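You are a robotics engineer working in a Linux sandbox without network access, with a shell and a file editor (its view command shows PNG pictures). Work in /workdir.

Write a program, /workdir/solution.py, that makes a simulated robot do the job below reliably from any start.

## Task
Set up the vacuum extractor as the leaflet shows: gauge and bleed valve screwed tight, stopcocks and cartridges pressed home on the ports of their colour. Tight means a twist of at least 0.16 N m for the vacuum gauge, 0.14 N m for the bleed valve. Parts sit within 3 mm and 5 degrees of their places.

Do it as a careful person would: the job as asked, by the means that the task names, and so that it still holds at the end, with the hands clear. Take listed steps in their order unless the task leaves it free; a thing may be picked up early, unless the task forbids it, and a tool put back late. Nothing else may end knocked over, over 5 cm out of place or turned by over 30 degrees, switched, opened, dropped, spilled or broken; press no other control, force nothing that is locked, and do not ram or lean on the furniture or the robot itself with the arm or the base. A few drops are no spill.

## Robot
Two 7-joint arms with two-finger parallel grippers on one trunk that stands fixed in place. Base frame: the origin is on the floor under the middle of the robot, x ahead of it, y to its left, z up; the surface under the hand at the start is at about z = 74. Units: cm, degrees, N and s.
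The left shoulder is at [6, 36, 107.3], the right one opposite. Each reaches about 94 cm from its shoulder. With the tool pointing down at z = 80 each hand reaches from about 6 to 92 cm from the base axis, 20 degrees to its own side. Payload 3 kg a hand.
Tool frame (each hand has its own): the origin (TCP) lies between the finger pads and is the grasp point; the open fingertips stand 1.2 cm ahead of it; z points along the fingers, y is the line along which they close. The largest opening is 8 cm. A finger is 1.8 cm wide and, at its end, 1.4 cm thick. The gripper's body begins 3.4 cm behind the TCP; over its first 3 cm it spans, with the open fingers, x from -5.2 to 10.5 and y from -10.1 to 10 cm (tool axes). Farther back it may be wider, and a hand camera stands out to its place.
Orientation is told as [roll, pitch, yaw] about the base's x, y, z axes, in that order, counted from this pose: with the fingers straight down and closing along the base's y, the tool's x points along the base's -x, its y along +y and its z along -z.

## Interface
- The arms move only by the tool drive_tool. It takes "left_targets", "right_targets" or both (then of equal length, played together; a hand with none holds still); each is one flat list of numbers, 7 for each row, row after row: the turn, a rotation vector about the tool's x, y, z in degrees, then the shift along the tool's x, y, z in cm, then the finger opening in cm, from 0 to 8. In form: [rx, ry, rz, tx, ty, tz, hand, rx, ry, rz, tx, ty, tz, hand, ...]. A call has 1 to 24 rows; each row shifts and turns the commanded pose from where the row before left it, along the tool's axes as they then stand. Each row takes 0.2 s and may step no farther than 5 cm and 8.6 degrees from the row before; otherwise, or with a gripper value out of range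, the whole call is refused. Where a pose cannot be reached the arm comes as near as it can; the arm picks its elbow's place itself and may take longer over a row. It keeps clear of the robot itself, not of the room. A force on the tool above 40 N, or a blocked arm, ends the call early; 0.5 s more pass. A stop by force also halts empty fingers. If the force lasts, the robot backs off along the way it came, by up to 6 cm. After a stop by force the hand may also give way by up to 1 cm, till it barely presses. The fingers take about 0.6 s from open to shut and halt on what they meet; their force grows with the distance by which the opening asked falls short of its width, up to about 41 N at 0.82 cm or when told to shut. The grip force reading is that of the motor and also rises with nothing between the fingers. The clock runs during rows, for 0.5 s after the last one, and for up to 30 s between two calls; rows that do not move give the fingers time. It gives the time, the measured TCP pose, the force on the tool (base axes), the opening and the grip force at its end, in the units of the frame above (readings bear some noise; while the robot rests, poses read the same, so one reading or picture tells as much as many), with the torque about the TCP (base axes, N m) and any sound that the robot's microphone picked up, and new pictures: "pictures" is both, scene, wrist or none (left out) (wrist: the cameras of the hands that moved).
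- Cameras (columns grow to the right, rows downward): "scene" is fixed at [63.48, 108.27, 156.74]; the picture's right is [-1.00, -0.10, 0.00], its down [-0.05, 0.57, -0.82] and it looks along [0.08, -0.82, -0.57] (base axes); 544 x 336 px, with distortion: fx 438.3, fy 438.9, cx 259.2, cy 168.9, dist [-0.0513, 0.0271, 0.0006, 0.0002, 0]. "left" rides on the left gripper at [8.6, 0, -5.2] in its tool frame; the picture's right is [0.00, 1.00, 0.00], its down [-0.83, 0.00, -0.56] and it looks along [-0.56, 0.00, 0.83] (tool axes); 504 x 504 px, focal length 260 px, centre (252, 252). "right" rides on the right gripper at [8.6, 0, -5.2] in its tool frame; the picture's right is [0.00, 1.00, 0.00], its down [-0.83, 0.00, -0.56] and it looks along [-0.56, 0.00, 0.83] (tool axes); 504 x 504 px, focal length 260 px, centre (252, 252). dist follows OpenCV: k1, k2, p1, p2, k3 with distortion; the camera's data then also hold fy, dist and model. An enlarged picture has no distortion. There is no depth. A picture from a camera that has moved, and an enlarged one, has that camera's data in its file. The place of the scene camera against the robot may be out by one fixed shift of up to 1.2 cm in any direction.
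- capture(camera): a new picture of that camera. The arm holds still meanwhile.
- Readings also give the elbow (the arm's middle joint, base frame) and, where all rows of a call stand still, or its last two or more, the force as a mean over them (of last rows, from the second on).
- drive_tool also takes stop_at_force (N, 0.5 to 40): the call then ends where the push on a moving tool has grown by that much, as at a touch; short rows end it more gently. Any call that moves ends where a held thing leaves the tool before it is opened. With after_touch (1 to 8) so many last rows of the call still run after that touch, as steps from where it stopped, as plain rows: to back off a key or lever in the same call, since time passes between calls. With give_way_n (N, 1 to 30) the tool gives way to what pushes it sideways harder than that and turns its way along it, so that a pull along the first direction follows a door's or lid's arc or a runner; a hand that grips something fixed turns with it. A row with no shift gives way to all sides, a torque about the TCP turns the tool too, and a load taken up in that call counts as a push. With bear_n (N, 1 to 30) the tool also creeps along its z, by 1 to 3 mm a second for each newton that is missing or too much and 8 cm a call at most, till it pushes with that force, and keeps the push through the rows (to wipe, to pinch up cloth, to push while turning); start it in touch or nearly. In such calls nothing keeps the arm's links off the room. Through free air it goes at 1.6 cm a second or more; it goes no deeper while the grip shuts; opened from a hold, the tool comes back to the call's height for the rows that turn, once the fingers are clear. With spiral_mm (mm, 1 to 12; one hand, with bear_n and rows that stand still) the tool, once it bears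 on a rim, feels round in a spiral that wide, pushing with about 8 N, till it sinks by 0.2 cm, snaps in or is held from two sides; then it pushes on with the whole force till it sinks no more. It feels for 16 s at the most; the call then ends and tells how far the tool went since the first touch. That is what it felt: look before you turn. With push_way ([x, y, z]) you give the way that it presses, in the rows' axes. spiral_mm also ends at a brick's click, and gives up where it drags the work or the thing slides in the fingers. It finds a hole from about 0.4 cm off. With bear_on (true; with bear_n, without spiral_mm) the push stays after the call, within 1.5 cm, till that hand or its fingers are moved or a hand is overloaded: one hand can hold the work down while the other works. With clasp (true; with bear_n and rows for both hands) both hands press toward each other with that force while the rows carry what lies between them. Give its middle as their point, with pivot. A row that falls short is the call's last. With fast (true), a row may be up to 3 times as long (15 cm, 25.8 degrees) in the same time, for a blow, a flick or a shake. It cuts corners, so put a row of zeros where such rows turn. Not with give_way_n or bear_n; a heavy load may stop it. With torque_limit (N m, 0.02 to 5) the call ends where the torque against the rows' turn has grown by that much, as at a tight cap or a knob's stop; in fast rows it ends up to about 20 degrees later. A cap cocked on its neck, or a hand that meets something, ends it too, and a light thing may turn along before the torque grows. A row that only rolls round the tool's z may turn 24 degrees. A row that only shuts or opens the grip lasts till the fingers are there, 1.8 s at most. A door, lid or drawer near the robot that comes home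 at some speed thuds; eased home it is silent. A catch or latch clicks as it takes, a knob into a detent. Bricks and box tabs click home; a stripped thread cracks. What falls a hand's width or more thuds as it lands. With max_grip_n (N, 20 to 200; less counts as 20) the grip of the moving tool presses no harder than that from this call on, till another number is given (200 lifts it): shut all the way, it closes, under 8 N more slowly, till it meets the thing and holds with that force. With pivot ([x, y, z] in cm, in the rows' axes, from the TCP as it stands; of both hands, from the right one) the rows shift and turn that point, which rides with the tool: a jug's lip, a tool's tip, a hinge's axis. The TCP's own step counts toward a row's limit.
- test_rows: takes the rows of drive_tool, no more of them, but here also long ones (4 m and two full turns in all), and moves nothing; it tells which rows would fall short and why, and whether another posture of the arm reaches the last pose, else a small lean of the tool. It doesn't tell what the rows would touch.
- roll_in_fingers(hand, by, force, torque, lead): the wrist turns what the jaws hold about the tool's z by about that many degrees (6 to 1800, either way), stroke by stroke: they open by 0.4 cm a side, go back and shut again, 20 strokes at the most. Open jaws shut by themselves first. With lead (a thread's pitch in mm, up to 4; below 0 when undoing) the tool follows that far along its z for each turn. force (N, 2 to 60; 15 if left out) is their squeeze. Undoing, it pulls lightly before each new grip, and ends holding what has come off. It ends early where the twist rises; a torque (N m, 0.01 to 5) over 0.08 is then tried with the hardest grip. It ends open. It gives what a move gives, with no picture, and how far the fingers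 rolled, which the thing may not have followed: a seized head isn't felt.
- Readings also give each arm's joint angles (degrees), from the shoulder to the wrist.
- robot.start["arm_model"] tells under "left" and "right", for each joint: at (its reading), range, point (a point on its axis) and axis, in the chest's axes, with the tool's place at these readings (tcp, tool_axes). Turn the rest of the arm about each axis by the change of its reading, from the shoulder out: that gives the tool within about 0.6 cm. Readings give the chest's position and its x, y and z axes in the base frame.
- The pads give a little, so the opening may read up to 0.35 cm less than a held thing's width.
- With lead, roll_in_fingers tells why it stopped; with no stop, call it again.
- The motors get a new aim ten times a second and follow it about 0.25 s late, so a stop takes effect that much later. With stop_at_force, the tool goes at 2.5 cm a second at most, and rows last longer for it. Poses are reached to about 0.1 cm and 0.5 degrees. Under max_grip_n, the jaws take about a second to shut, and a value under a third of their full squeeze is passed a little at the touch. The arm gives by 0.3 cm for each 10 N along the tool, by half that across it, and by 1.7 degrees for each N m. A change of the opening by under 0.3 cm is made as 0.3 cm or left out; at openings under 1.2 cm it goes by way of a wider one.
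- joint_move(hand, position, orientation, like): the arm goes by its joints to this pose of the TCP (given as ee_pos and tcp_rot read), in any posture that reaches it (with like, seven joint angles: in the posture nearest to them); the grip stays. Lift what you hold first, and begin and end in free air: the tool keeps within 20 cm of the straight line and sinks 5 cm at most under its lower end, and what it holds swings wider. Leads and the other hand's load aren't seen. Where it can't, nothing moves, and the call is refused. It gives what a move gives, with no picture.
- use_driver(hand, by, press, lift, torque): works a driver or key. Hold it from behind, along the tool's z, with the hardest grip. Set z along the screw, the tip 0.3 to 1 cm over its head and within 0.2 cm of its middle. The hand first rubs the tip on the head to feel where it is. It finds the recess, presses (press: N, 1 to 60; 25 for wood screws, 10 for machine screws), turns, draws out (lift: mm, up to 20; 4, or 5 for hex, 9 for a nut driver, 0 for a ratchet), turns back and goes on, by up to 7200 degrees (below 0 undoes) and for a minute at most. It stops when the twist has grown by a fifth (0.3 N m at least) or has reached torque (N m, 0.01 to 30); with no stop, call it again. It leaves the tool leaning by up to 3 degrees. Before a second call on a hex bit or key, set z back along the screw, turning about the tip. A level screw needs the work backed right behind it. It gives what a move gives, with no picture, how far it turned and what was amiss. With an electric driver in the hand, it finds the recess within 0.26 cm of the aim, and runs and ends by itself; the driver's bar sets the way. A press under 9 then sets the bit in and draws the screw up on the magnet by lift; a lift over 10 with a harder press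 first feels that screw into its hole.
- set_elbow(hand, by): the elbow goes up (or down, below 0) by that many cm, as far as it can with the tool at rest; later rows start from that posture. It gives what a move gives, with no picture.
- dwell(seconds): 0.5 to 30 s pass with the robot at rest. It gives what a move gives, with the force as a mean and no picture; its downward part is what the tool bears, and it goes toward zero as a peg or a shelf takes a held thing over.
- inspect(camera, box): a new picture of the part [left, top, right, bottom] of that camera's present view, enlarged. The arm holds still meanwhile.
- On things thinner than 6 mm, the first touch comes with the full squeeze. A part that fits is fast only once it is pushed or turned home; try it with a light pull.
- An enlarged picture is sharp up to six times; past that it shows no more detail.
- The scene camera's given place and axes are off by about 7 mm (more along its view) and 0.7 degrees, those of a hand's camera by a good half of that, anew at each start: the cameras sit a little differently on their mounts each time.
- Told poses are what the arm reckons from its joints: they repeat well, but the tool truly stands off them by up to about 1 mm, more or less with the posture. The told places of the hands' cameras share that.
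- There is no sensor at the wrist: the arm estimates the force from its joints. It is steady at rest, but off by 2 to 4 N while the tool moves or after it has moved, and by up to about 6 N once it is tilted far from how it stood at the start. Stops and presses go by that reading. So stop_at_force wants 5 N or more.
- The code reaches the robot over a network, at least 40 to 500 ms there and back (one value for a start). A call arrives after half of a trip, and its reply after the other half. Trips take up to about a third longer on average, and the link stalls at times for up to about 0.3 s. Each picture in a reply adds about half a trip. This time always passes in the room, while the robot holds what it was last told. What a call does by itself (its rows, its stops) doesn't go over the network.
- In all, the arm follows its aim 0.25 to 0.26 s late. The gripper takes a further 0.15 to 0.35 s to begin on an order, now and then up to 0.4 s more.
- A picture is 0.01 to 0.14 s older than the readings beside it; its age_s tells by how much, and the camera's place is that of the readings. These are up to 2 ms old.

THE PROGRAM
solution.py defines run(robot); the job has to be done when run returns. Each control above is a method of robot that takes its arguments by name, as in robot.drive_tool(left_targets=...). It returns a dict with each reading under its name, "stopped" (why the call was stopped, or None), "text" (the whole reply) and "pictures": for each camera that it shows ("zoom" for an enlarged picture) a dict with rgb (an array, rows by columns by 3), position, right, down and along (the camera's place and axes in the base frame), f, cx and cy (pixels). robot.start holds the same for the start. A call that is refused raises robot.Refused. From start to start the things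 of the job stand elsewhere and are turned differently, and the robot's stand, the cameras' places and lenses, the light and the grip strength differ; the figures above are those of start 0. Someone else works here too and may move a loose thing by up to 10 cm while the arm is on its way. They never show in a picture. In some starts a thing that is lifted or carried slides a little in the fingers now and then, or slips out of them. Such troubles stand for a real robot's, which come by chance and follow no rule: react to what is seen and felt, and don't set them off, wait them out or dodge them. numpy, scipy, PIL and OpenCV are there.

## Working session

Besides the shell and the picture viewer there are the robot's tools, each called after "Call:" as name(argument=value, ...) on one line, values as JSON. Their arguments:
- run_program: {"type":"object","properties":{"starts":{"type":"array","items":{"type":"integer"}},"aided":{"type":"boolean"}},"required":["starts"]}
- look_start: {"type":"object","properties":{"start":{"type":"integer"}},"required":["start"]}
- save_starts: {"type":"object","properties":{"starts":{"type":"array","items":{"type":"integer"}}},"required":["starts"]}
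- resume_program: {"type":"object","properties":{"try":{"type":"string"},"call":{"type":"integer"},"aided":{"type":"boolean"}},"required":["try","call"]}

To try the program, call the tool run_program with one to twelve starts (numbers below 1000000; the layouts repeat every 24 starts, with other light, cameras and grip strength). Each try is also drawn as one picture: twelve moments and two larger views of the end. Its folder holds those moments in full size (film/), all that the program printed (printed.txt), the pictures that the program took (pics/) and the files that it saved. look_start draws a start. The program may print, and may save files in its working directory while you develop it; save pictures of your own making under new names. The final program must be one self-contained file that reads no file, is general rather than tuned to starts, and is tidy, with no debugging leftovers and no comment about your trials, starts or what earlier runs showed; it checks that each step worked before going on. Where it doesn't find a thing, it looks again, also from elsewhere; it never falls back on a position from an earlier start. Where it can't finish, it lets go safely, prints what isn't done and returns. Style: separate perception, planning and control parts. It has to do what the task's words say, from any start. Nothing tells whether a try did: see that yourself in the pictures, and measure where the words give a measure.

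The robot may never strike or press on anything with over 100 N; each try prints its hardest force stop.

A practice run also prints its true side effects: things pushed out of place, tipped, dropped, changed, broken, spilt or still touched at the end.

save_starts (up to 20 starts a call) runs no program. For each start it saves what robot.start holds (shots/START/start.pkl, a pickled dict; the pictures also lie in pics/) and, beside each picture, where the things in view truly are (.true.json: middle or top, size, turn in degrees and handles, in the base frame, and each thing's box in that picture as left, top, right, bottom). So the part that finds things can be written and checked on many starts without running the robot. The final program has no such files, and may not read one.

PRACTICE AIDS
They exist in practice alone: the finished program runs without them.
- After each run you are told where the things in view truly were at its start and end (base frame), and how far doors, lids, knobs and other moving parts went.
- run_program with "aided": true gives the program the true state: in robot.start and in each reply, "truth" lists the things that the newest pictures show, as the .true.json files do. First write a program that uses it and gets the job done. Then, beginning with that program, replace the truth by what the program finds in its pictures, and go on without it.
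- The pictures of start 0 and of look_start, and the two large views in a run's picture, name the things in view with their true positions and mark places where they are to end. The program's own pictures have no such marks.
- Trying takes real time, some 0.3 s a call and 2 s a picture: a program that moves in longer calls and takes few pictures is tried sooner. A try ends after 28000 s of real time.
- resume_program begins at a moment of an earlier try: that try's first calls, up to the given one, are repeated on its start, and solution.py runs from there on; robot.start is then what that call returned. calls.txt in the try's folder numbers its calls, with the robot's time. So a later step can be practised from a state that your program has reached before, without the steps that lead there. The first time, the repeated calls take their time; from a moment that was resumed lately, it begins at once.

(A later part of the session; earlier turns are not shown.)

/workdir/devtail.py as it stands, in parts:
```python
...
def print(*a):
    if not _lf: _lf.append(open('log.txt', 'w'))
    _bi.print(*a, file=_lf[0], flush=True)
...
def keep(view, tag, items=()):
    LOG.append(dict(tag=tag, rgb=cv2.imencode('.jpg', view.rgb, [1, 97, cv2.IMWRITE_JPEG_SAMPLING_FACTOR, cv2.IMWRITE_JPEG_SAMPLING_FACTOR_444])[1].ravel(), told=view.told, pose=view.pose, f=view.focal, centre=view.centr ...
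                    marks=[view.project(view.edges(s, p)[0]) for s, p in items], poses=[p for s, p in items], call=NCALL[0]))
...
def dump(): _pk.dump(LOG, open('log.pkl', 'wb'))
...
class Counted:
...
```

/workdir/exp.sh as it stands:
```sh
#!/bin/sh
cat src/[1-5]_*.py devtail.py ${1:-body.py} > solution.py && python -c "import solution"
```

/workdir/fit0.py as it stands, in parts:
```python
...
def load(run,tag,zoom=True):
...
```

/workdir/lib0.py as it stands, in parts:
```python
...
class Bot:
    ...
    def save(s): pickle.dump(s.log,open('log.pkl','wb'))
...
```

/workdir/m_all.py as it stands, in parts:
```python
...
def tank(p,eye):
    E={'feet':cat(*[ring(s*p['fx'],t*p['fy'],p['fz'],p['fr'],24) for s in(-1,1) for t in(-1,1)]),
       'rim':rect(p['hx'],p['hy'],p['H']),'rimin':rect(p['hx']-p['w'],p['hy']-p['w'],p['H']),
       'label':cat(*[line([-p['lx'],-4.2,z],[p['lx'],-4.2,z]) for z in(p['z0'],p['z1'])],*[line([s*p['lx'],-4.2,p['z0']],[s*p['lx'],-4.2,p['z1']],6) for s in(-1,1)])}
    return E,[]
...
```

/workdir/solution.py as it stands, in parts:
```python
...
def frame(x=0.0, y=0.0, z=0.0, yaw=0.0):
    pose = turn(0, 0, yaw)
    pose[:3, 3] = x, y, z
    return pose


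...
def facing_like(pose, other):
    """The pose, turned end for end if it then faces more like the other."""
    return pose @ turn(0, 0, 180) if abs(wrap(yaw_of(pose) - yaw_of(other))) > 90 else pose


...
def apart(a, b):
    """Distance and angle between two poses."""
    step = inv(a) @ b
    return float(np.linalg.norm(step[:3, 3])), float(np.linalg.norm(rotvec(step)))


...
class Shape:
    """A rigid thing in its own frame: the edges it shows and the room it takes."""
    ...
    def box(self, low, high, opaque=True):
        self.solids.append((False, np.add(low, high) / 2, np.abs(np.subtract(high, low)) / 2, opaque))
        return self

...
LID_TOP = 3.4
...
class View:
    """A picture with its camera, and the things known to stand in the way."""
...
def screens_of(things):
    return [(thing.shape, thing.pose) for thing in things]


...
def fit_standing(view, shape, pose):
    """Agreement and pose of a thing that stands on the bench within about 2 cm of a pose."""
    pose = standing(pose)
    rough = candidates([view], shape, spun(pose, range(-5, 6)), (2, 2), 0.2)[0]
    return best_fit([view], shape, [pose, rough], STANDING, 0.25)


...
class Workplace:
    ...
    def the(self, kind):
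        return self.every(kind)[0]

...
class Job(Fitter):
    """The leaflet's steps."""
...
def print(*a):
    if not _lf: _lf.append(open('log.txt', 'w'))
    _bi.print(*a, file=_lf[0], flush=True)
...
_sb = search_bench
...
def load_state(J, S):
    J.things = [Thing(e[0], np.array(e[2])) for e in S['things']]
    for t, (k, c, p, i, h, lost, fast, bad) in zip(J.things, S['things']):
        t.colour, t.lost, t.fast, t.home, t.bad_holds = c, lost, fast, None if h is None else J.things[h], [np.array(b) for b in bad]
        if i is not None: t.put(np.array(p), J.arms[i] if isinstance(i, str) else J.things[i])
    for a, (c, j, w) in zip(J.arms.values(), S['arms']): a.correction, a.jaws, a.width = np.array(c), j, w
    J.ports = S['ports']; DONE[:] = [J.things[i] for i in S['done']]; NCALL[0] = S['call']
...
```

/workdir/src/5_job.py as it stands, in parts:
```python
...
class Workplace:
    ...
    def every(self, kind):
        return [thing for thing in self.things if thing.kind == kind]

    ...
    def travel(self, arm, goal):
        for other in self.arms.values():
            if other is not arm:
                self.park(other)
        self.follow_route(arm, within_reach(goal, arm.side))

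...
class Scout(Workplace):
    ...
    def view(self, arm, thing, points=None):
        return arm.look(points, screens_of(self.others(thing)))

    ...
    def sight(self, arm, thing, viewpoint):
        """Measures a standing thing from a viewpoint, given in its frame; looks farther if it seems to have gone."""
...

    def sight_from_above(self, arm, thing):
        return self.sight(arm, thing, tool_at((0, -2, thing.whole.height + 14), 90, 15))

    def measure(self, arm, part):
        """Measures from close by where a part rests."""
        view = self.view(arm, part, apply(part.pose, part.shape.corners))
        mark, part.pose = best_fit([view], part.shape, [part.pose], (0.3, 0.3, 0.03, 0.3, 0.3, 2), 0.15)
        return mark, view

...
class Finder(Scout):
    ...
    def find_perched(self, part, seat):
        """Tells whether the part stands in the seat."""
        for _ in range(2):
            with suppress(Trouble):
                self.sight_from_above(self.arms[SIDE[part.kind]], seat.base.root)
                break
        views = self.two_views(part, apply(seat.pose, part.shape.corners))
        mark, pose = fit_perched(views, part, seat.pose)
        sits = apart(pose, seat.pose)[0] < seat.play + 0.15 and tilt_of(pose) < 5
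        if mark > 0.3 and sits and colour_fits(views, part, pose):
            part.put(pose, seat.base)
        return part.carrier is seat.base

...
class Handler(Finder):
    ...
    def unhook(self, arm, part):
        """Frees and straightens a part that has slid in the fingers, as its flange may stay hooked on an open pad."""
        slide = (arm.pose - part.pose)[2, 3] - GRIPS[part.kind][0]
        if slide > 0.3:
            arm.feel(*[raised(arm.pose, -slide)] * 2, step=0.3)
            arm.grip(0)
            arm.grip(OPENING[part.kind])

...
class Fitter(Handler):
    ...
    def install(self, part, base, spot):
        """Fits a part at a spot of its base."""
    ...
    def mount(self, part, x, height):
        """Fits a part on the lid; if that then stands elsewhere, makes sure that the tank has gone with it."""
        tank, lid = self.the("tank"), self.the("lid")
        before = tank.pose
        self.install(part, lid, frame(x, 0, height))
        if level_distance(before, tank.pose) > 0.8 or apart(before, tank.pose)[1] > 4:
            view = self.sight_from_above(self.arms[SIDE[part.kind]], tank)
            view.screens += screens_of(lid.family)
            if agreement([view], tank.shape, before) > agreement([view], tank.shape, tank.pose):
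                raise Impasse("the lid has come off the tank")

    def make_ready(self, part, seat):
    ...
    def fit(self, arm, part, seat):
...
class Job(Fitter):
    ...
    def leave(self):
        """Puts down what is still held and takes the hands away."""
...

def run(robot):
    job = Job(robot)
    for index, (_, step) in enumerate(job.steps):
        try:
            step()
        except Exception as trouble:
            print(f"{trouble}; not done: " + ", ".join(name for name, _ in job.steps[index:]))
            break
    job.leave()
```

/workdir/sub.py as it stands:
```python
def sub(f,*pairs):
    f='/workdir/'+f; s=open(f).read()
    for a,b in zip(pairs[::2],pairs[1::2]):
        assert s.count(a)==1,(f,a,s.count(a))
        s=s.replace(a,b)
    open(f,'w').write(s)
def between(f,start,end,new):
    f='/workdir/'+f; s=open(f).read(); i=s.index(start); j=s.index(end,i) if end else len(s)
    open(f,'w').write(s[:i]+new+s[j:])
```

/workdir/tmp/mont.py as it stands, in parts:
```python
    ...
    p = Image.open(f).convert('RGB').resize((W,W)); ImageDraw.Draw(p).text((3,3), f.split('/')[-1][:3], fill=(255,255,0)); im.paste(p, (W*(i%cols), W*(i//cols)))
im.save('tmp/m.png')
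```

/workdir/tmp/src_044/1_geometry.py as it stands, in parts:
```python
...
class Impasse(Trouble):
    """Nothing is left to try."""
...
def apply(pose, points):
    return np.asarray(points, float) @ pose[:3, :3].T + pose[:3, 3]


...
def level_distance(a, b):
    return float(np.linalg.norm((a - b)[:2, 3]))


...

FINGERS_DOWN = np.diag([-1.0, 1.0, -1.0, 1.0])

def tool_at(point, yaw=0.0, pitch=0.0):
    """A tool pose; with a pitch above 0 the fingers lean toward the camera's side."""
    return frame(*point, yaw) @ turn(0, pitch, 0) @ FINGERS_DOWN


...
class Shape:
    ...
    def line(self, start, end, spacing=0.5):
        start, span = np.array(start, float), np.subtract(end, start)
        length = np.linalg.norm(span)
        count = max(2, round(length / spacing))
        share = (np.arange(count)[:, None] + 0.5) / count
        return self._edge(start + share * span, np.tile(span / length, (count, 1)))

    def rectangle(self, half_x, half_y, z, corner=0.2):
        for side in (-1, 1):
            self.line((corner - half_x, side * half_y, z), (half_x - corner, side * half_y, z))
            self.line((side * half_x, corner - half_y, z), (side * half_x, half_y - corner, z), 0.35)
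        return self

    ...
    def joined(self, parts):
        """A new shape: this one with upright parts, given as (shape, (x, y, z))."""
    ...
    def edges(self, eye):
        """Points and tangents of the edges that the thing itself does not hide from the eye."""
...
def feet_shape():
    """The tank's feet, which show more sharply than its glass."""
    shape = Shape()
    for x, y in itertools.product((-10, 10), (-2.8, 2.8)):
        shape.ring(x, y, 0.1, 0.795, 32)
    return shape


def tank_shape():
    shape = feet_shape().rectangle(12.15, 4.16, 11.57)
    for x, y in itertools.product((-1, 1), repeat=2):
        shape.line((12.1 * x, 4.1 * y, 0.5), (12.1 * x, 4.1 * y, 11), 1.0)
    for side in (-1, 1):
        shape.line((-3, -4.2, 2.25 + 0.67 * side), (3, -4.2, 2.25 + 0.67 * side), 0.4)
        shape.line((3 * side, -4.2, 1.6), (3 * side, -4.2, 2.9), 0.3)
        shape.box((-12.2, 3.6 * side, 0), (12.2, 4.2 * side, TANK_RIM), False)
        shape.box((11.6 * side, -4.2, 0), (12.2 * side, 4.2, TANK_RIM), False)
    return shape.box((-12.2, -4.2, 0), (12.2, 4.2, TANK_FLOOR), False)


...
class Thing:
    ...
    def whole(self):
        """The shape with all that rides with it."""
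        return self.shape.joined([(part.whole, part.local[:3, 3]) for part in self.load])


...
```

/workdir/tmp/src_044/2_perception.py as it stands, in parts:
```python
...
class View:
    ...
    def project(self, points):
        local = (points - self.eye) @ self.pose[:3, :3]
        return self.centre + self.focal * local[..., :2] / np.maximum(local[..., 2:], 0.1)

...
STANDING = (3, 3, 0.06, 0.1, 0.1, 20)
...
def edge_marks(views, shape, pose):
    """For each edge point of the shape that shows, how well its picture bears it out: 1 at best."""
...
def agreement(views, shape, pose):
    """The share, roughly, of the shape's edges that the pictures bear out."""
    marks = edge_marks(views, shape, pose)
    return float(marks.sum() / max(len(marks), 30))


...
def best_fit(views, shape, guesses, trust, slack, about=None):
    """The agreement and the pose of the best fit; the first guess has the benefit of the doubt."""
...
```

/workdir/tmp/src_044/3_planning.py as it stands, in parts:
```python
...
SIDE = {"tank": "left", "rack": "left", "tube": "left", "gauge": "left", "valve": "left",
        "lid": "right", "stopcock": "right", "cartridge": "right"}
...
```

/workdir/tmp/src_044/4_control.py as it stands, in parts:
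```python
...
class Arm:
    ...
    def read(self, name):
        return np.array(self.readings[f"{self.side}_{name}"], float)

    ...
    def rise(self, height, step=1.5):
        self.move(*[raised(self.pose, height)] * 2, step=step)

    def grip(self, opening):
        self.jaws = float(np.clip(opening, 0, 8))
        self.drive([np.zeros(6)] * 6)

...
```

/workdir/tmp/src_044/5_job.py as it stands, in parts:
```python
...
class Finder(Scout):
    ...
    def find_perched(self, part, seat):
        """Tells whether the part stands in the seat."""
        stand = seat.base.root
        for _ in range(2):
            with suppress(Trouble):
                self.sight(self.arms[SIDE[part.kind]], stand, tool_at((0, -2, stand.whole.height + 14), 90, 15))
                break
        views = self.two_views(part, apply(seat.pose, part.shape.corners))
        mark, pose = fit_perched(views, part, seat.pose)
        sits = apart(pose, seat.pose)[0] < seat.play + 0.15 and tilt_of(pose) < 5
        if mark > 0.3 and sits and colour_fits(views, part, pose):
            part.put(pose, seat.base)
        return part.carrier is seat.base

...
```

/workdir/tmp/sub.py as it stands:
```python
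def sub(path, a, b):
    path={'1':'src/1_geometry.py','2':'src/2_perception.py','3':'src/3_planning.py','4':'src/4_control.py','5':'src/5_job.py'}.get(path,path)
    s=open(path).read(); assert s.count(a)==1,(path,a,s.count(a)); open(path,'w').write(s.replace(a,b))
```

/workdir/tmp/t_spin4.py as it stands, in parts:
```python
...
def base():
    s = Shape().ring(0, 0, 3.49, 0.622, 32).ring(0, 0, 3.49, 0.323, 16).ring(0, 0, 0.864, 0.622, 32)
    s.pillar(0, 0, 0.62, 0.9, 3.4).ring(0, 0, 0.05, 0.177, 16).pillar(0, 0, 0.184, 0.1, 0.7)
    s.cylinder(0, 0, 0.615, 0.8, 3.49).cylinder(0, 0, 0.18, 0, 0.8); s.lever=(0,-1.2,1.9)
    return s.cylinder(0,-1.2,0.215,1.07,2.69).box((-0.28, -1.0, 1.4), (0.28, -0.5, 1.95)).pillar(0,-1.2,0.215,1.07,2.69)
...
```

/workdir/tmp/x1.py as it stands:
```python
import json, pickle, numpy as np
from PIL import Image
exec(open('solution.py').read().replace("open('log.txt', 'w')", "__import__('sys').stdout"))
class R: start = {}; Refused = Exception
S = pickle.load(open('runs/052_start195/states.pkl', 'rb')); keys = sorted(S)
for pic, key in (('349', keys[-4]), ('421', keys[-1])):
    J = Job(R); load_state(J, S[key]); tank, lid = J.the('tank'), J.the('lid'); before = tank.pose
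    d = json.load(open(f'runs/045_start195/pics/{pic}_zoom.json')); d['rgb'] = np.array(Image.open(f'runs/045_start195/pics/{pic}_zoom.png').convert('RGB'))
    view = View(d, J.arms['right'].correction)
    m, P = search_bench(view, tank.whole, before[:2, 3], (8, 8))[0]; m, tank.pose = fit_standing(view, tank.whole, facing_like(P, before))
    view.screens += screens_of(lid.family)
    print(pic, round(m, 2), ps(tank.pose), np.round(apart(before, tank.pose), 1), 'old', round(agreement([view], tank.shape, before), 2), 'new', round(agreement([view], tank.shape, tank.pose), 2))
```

```bash
cd /workdir && cat >> tmp/x1.py <<'E'
    print('   feet old', round(agreement([view], feet_shape(), before), 2), len(edge_marks([view], feet_shape(), before)), 'new', round(agreement([view], feet_shape(), tank.pose), 2), len(edge_marks([view], feet_shape(), tank.pose)))
    im = np.ascontiguousarray(cv2.resize(d['rgb'], None, fx=1.7, fy=1.7))
    for P, c in ((before, (255, 0, 0)), (tank.pose, (0, 255, 0))):
        for u in view.project(view.edges(tank.shape, P)[0]): cv2.circle(im, tuple(int(1.7 * (x + .5)) for x in u), 1, c, -1)
    Image.fromarray(im).save(f'tmp/c{pic}.png')
a, b = (Image.open(f'tmp/c{p}.png') for p in ('349', '421')); m = Image.new('RGB', (a.width * 2, a.height)); m.paste(a, (0, 0)); m.paste(b, (a.width, 0)); m.save('tmp/m.png')
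E
OMP_NUM_THREADS=1 python -c "exec(open('tmp/x1.py').read())"
```

```text
  [0] search 0.73 (64.27 14.08 74.00 | yaw -74.23 tilt 0.21) next 0.32
349 0.73 (64.25 14.11 74.00 | yaw -74.18 tilt 0.07) [4.2 4.2] old 0.2 new 0.32
   feet old -0.02 64 new 0.08 64
  [1] search 0.66 (62.77 11.90 74.02 | yaw -103.78 tilt 0.35) next 0.32
421 0.66 (62.74 11.86 74.01 | yaw -103.81 tilt 0.15) [ 2.8 33.9] old 0.22 new 0.01
   feet old 0.03 55 new -0.08 42
```

View /workdir/tmp/m.png

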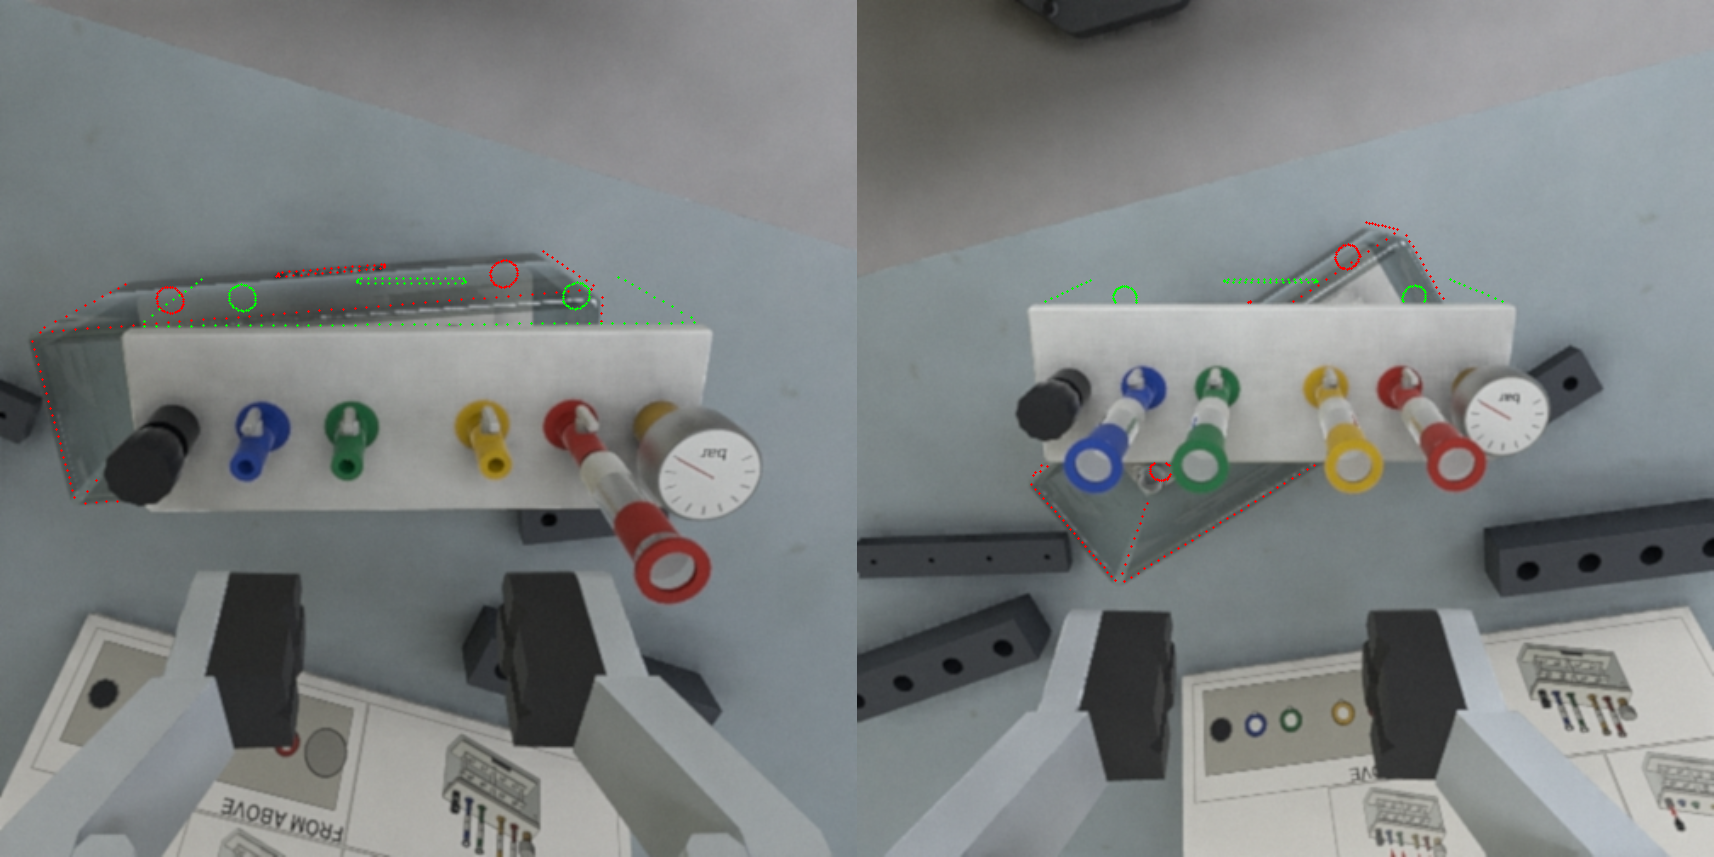

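```bash
cd /workdir && cat > tmp/x1.py <<'E'
import json, pickle, numpy as np
from PIL import Image
exec(open('solution.py').read().replace("open('log.txt', 'w')", "__import__('sys').stdout"))
class R: start = {}; Refused = Exception
def cover(tank, lid): return [*screens_of(tank.load), (Shape().box((-12.6, -4.6, 2), (12.6, 4.6, LID_TOP)), lid.pose)]
S = pickle.load(open('runs/052_start195/states.pkl', 'rb')); keys = sorted(S)
for pic, key in (('344', keys[-4]), ('349', keys[-4]), ('421', keys[-1])):
    J = Job(R); load_state(J, S[key]); tank, lid = J.the('tank'), J.the('lid'); before = tank.pose
    d = json.load(open(f'runs/045_start195/pics/{pic}_zoom.json')); d['rgb'] = np.array(Image.open(f'runs/045_start195/pics/{pic}_zoom.png').convert('RGB'))
    view = View(d, J.arms['right'].correction)
    m, P = _sb(view, tank.whole, before[:2, 3], (8, 8))[0]; m, tank.pose = fit_standing(view, tank.whole, facing_like(P, before))
    view.screens += cover(tank, lid)
    print(pic, np.round(apart(before, tank.pose), 1), 'old', round(agreement([view], tank.shape, before), 2), 'new', round(agreement([view], tank.shape, tank.pose), 2))
import glob
for run in ('052_start195', '052_start193'):
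    S = pickle.load(open(f'runs/{run}/states.pkl', 'rb'))
    for f, side in zip(sorted(glob.glob(f'runs/{run}/pics/*zoom.png'))[-2:], ('right', 'left')):
        J = Job(R); load_state(J, S[max(S)]); tank, lid = J.the('tank'), J.the('lid')
        d = json.load(open(f[:-3] + 'json')); d['rgb'] = np.array(Image.open(f).convert('RGB'))
        view = View(d, J.arms[side].correction); m, tank.pose = fit_standing(view, tank.whole, tank.pose); view.screens += cover(tank, lid)
        print(run, [round(agreement([view], tank.shape, tank.pose @ frame(x, y, 0, a)), 2) for x, y, a in ((0, 0, 0), (1.5, 0, 0), (-1.5, 0, 0), (3, 0, 0), (-3, 0, 0), (0, 1.5, 0), (0, -1.5, 0), (0, 3, 0), (0, -3, 0), (0, 0, 8), (0, 0, -8), (8, 0, 0))])
E
OMP_NUM_THREADS=1 python -c "exec(open('tmp/x1.py').read())"
```

```text
344 [4.2 4.1] old 0.25 new 0.39
349 [4.2 4.2] old 0.19 new 0.33
421 [ 2.8 33.9] old 0.25 new 0.02
052_start195 [0.43, 0.28, 0.22, 0.14, 0.17, 0.1, 0.22, 0.13, 0.03, 0.18, 0.17, 0.16]
052_start195 [0.42, 0.26, 0.27, 0.13, 0.23, 0.03, 0.07, -0.09, 0.0, 0.23, 0.24, 0.2]
052_start193 [0.5, 0.37, 0.38, 0.27, 0.33, 0.13, 0.04, -0.08, 0.02, 0.26, 0.25, 0.2]
052_start193 [0.49, 0.34, 0.37, 0.26, 0.3, 0.1, 0.06, -0.07, 0.02, 0.22, 0.24, 0.21]
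```

```bash
cd /workdir && python - <<'E'
exec(open('tmp/sub.py').read())
sub('1', '''def tank_shape():
    shape = feet_shape().rectangle(12.15, 4.16, 11.57)
''', '''def label_shape():
    """The dark label on the tank's front wall."""
    shape = Shape()
    for side in (-1, 1):
        shape.line((-3, -4.2, 2.25 + 0.67 * side), (3, -4.2, 2.25 + 0.67 * side), 0.4)
        shape.line((3 * side, -4.2, 1.6), (3 * side, -4.2, 2.9), 0.3)
    return shape


def tank_shape():
    shape = feet_shape().joined([(label_shape(), (0, 0, 0))]).rectangle(12.15, 4.16, 11.57)
''')
sub('1', '''        shape.line((-3, -4.2, 2.25 + 0.67 * side), (3, -4.2, 2.25 + 0.67 * side), 0.4)
        shape.line((3 * side, -4.2, 1.6), (3 * side, -4.2, 2.9), 0.3)
        shape.box((-12.2, 3.6''', '''        shape.box((-12.2, 3.6''')
sub('5', '''    def sight_from_above(self, arm, thing):
        return self.sight(arm, thing, tool_at((0, -2, thing.whole.height + 14), 90, 15))

''', '')
sub('5', '''        for _ in range(2):
            with suppress(Trouble):
                self.sight_from_above(self.arms[SIDE[part.kind]], seat.base.root)
''', '''        stand = seat.base.root
        for _ in range(2):
            with suppress(Trouble):
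                self.sight(self.arms[SIDE[part.kind]], stand, tool_at((0, -2, stand.whole.height + 14), 90, 15))
''')
sub('5', '''        """Fits a part on the lid; if that then stands elsewhere, makes sure that the tank has gone with it."""
        tank, lid = self.the("tank"), self.the("lid")
        before = tank.pose
        self.install(part, lid, frame(x, 0, height))
        if level_distance(before, tank.pose) > 0.8 or apart(before, tank.pose)[1] > 4:
            view = self.sight_from_above(self.arms[SIDE[part.kind]], tank)
            view.screens += screens_of(lid.family)
            if agreement([view], tank.shape, before) > agreement([view], tank.shape, tank.pose):
                raise Impasse("the lid has come off the tank")
''', '''        """Fits a part on the lid; if that then stands elsewhere, makes sure that the tank has gone with it."""
        tank = self.the("tank")
        before = tank.pose
        self.install(part, self.the("lid"), frame(x, 0, height))
        if differ(before, tank.pose) and differ(self.locate_label(self.arms[SIDE[part.kind]], before), tank.pose):
            raise Impasse("the lid has come off the tank")
''')
sub('5', '''    def measure(self, arm, part):
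''', '''    def locate_label(self, arm, before):
        """The pose of the closed tank by its label alone: where the lid has it, or else where it stood before."""
        tank = self.the("tank")
        self.travel(arm, tank.pose @ tool_at((0, -11, 16), 90))
        view = self.view(arm, tank, np.vstack([apply(pose, label_shape().points) for pose in (tank.pose, before)]))
        return best_fit([view], label_shape(), [tank.pose, before], STANDING, 0.4)[1]

    def measure(self, arm, part):
''')
sub('1', '''FINGERS_DOWN = ''', '''def differ(a, b):
    """Tells whether two poses lie farther apart than errors of measurement can explain."""
    distance, angle = apart(a, b)
    return distance > 1 or angle > 5


FINGERS_DOWN = ''')
import pickle
S = pickle.load(open('runs/052_start195/states.pkl', 'rb')); keys = sorted(S)
open('tmp/b7.py', 'w').write('STATE = %r\n' % S[keys[-4]] + '''
def run(robot):
    J = Job(Counted(robot)); load_state(J, STATE); arm = J.arms['right']; tank, lid = J.the('tank'), J.the('lid'); before = tank.pose
    part = [c for c in J.every('cartridge') if c.colour == 'red'][0]
    hooked = arm.opening > 2
    arm.jaws = 3
    if hooked: arm.rise(4)
    else: arm.grip(3); J.unhook(arm, part); arm.rise(4)
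    for _ in range(2):
        with suppress(Trouble): J.sight(arm, tank, tool_at((0, -2, tank.whole.height + 14), 90, 15)); break
    print('moved', apart(before, tank.pose))
    _bf = best_fit
    def bf(views, shape, guesses, *a):
        print('   marks', [round(agreement(views, shape, fit(views, shape, g, STANDING, 0.4)), 2) for g in guesses]); r = _bf(views, shape, guesses, *a); keep(views[0], 'label', [(shape, r[1])]); return r
    globals()['best_fit'] = bf
    for side in ('right', 'left'):
        for b in ([before] if hooked else [before @ frame(*v) for v in ((1.2, 0, 0, 0), (0, 1.5, 0, 0), (6, -4, 0, 20))]):
            P = J.locate_label(J.arms[side], b); print(side, 'label vs lid', np.round(apart(P, tank.pose), 2), differ(P, tank.pose))
    J.leave(); dump()
''')
E
./exp.sh tmp/b7.py; awk 'length>120' src/*.py
```

```text
(no output)
```

Call:
resume_program(try="045_start195", call=296)

```text
start 195: the program ran to its end; ended at 746 s after 12 calls; force stops 0; side effects: none; picture: runs/053_start195/film.png
truly, at the start (base frame, cm): extractor tank middle [74.7, 7.0, 79.8], turned -58.0 degrees; collection rack middle [61.7, 39.4, 79.0], turned -92.0 degrees; collection tube middle [85.0, 39.9, 79.3], turned -95.0 degrees; collection tube middle [84.6, 35.4, 79.3], turned -95.0 degrees; collection tube middle [84.1, 30.9, 79.3], turned -95.0 degrees; collection tube middle [83.7, 26.4, 79.3], turned -95.0 degrees; extractor lid middle [59.0, -20.7, 76.6], turned -94.0 degrees; vacuum gauge middle [70.7, 31.5, 76.5], turned -68.0 degrees; bleed valve middle [72.9, 25.9, 76.4], turned -68.0 degrees; red stopcock middle [72.8, -17.6, 76.3], turned -102.0 degrees; yellow stopcock middle [74.6, -8.8, 76.3], turned -102.0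 degrees; green stopcock middle [71.8, -22.0, 76.3], turned -102.0 degrees; blue stopcock middle [73.7, -13.2, 76.3], turned -102.0 degrees; red extraction cartridge middle [81.4, -18.3, 78.2], turned -82.0 degrees; yellow extraction cartridge middle [82.6, -27.2, 78.2], turned -82.0 degrees; green extraction cartridge middle [80.8, -13.8, 78.2], turned -82.0 degrees
truly, at the end (base frame, cm): extractor tank middle [64.9, 9.8, 79.8], turned -70.0 degrees; collection rack middle [64.8, 9.9, 80.0], turned -70.0 degrees; collection tube middle [63.8, 12.5, 80.2], turned -101.0 degrees; collection tube middle [65.8, 7.3, 80.2], turned -70.0 degrees; collection tube middle [62.6, 16.1, 80.2], turned -61.0 degrees; collection tube middle [67.0, 3.6, 80.2], turned -55.0 degrees; extractor lid middle [64.5, 12.0, 85.9], turned -72.0 degrees; vacuum gauge middle [61.3, 21.8, 89.4], turned -72.0 degrees; bleed valve middle [67.7, 2.1, 89.3], turned -32.0 degrees; red stopcock middle [62.1, 18.1, 88.7], turned -71.0 degrees; yellow stopcock middle [63.3, 14.5, 88.7], turned -71.0 degrees; green stopcock middle [65.0, 9.2, 88.7], turned -73.0 degrees; blue stopcock middle [66.2, 5.6, 88.7], turned -72.0 degrees; red extraction cartridge middle [62.5, 18.3, 93.4], turned -20.0 degrees; yellow extraction cartridge middle [82.6, -27.2, 78.2], turned -82.0 degrees; green extraction cartridge middle [80.7, -13.8, 78.2], turned -82.0 degrees
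```

Call:
resume_program(try="045_start195", call=294)

```text
start 195: the program ran to its end; ended at 755 s after 22 calls; force stops 0; side effects: none; picture: runs/054_start195/film.png
truly, at the start (base frame, cm): extractor tank middle [74.7, 7.0, 79.8], turned -58.0 degrees; collection rack middle [61.7, 39.4, 79.0], turned -92.0 degrees; collection tube middle [85.0, 39.9, 79.3], turned -95.0 degrees; collection tube middle [84.6, 35.4, 79.3], turned -95.0 degrees; collection tube middle [84.1, 30.9, 79.3], turned -95.0 degrees; collection tube middle [83.7, 26.4, 79.3], turned -95.0 degrees; extractor lid middle [59.0, -20.7, 76.6], turned -94.0 degrees; vacuum gauge middle [70.7, 31.5, 76.5], turned -68.0 degrees; bleed valve middle [72.9, 25.9, 76.4], turned -68.0 degrees; red stopcock middle [72.8, -17.6, 76.3], turned -102.0 degrees; yellow stopcock middle [74.6, -8.8, 76.3], turned -102.0 degrees; green stopcock middle [71.8, -22.0, 76.3], turned -102.0 degrees; blue stopcock middle [73.7, -13.2, 76.3], turned -102.0 degrees; red extraction cartridge middle [81.4, -18.3, 78.2], turned -82.0 degrees; yellow extraction cartridge middle [82.6, -27.2, 78.2], turned -82.0 degrees; green extraction cartridge middle [80.8, -13.8, 78.2], turned -82.0 degrees
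truly, at the end (base frame, cm): extractor tank middle [64.9, 9.8, 79.8], turned -70.0 degrees; collection rack middle [64.9, 9.8, 80.0], turned -70.0 degrees; collection tube middle [63.9, 12.4, 80.2], turned -100.0 degrees; collection tube middle [65.9, 7.2, 80.2], turned -70.0 degrees; collection tube middle [62.7, 16.0, 80.2], turned -60.0 degrees; collection tube middle [67.1, 3.5, 80.2], turned -60.0 degrees; extractor lid middle [65.0, 9.8, 85.9], turned -70.0 degrees; vacuum gauge middle [61.5, 19.6, 89.4], turned -70.0 degrees; bleed valve middle [68.5, 0.0, 89.3], turned -30.0 degrees; red stopcock middle [62.4, 15.9, 88.7], turned -70.0 degrees; yellow stopcock middle [63.7, 12.3, 88.7], turned -70.0 degrees; green stopcock middle [65.6, 7.1, 88.7], turned -71.0 degrees; blue stopcock middle [66.8, 3.5, 88.7], turned -70.0 degrees; red extraction cartridge middle [62.7, 16.1, 93.3], turned -18.0 degrees; yellow extraction cartridge middle [82.6, -27.2, 78.2], turned -82.0 degrees; green extraction cartridge middle [80.7, -13.8, 78.2], turned -82.0 degrees
```

```bash
cd /workdir && cut -c1-200 runs/053_start195/log.txt; echo;  cut -c1-200 runs/054_start195/log.txt
```

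```text
  [0] locate tank 0.72 (64.47 12.10 74.00 | yaw -72.11 tilt 0.06) change [-2.16  0.44  0.03] rot [ 0.03 -0.04 -2.11] 
  [1] locate tank 0.71 (64.46 12.10 74.01 | yaw -72.11 tilt 0.05) change [-0.   -0.    0.01] rot [-0.02  0.01 -0.  ] 
moved (2.2084673477817542, 2.108882604096309)
   marks [0.37, 0.7]
right label vs lid [2.36 1.9 ] True
   marks [0.37, 0.68]
left label vs lid [2.34 1.72] True

    drive {}  call 299 t 713.7 [63.1, 16.04, 96.59] [0.5, 0.8, 169.4] F [-0.5, -2.7, 1.9] Tz 0.02 o 2.97 0.1  snap
  [0] locate tank 0.74 (64.94 9.98 74.00 | yaw -70.41 tilt 0.09) change [-0.    0.17  0.03] rot [ 0.07 -0.04 -0.41] 
moved (0.16885169091383995, 0.4187492273405775)
   marks [0.7, 0.44]
right label vs lid [0.21 0.01] False
   marks [0.66, 0.41]
right label vs lid [0.2  0.05] False
   marks [0.69, 0.01]
right label vs lid [0.2  0.03] False
   marks [0.67, 0.49]
left label vs lid [0.15 0.18] False
   marks [0.67, 0.49]
left label vs lid [0.16 0.13] False
   marks [0.69, 0.02]
left label vs lid [0.14 0.17] False
```

```bash
cd /workdir && cat src/[1-5]_*.py > solution.py && awk 'length>120' src/*.py | wc -l && python -c "import solution; print('ok')" && wc -l solution.py && cp solution.py tmp/final_055.py && grep -n "open(\|imwrite\|np.save\|pickle\|truth" solution.py | head -20
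```

```text
0
ok
2086 solution.py
```

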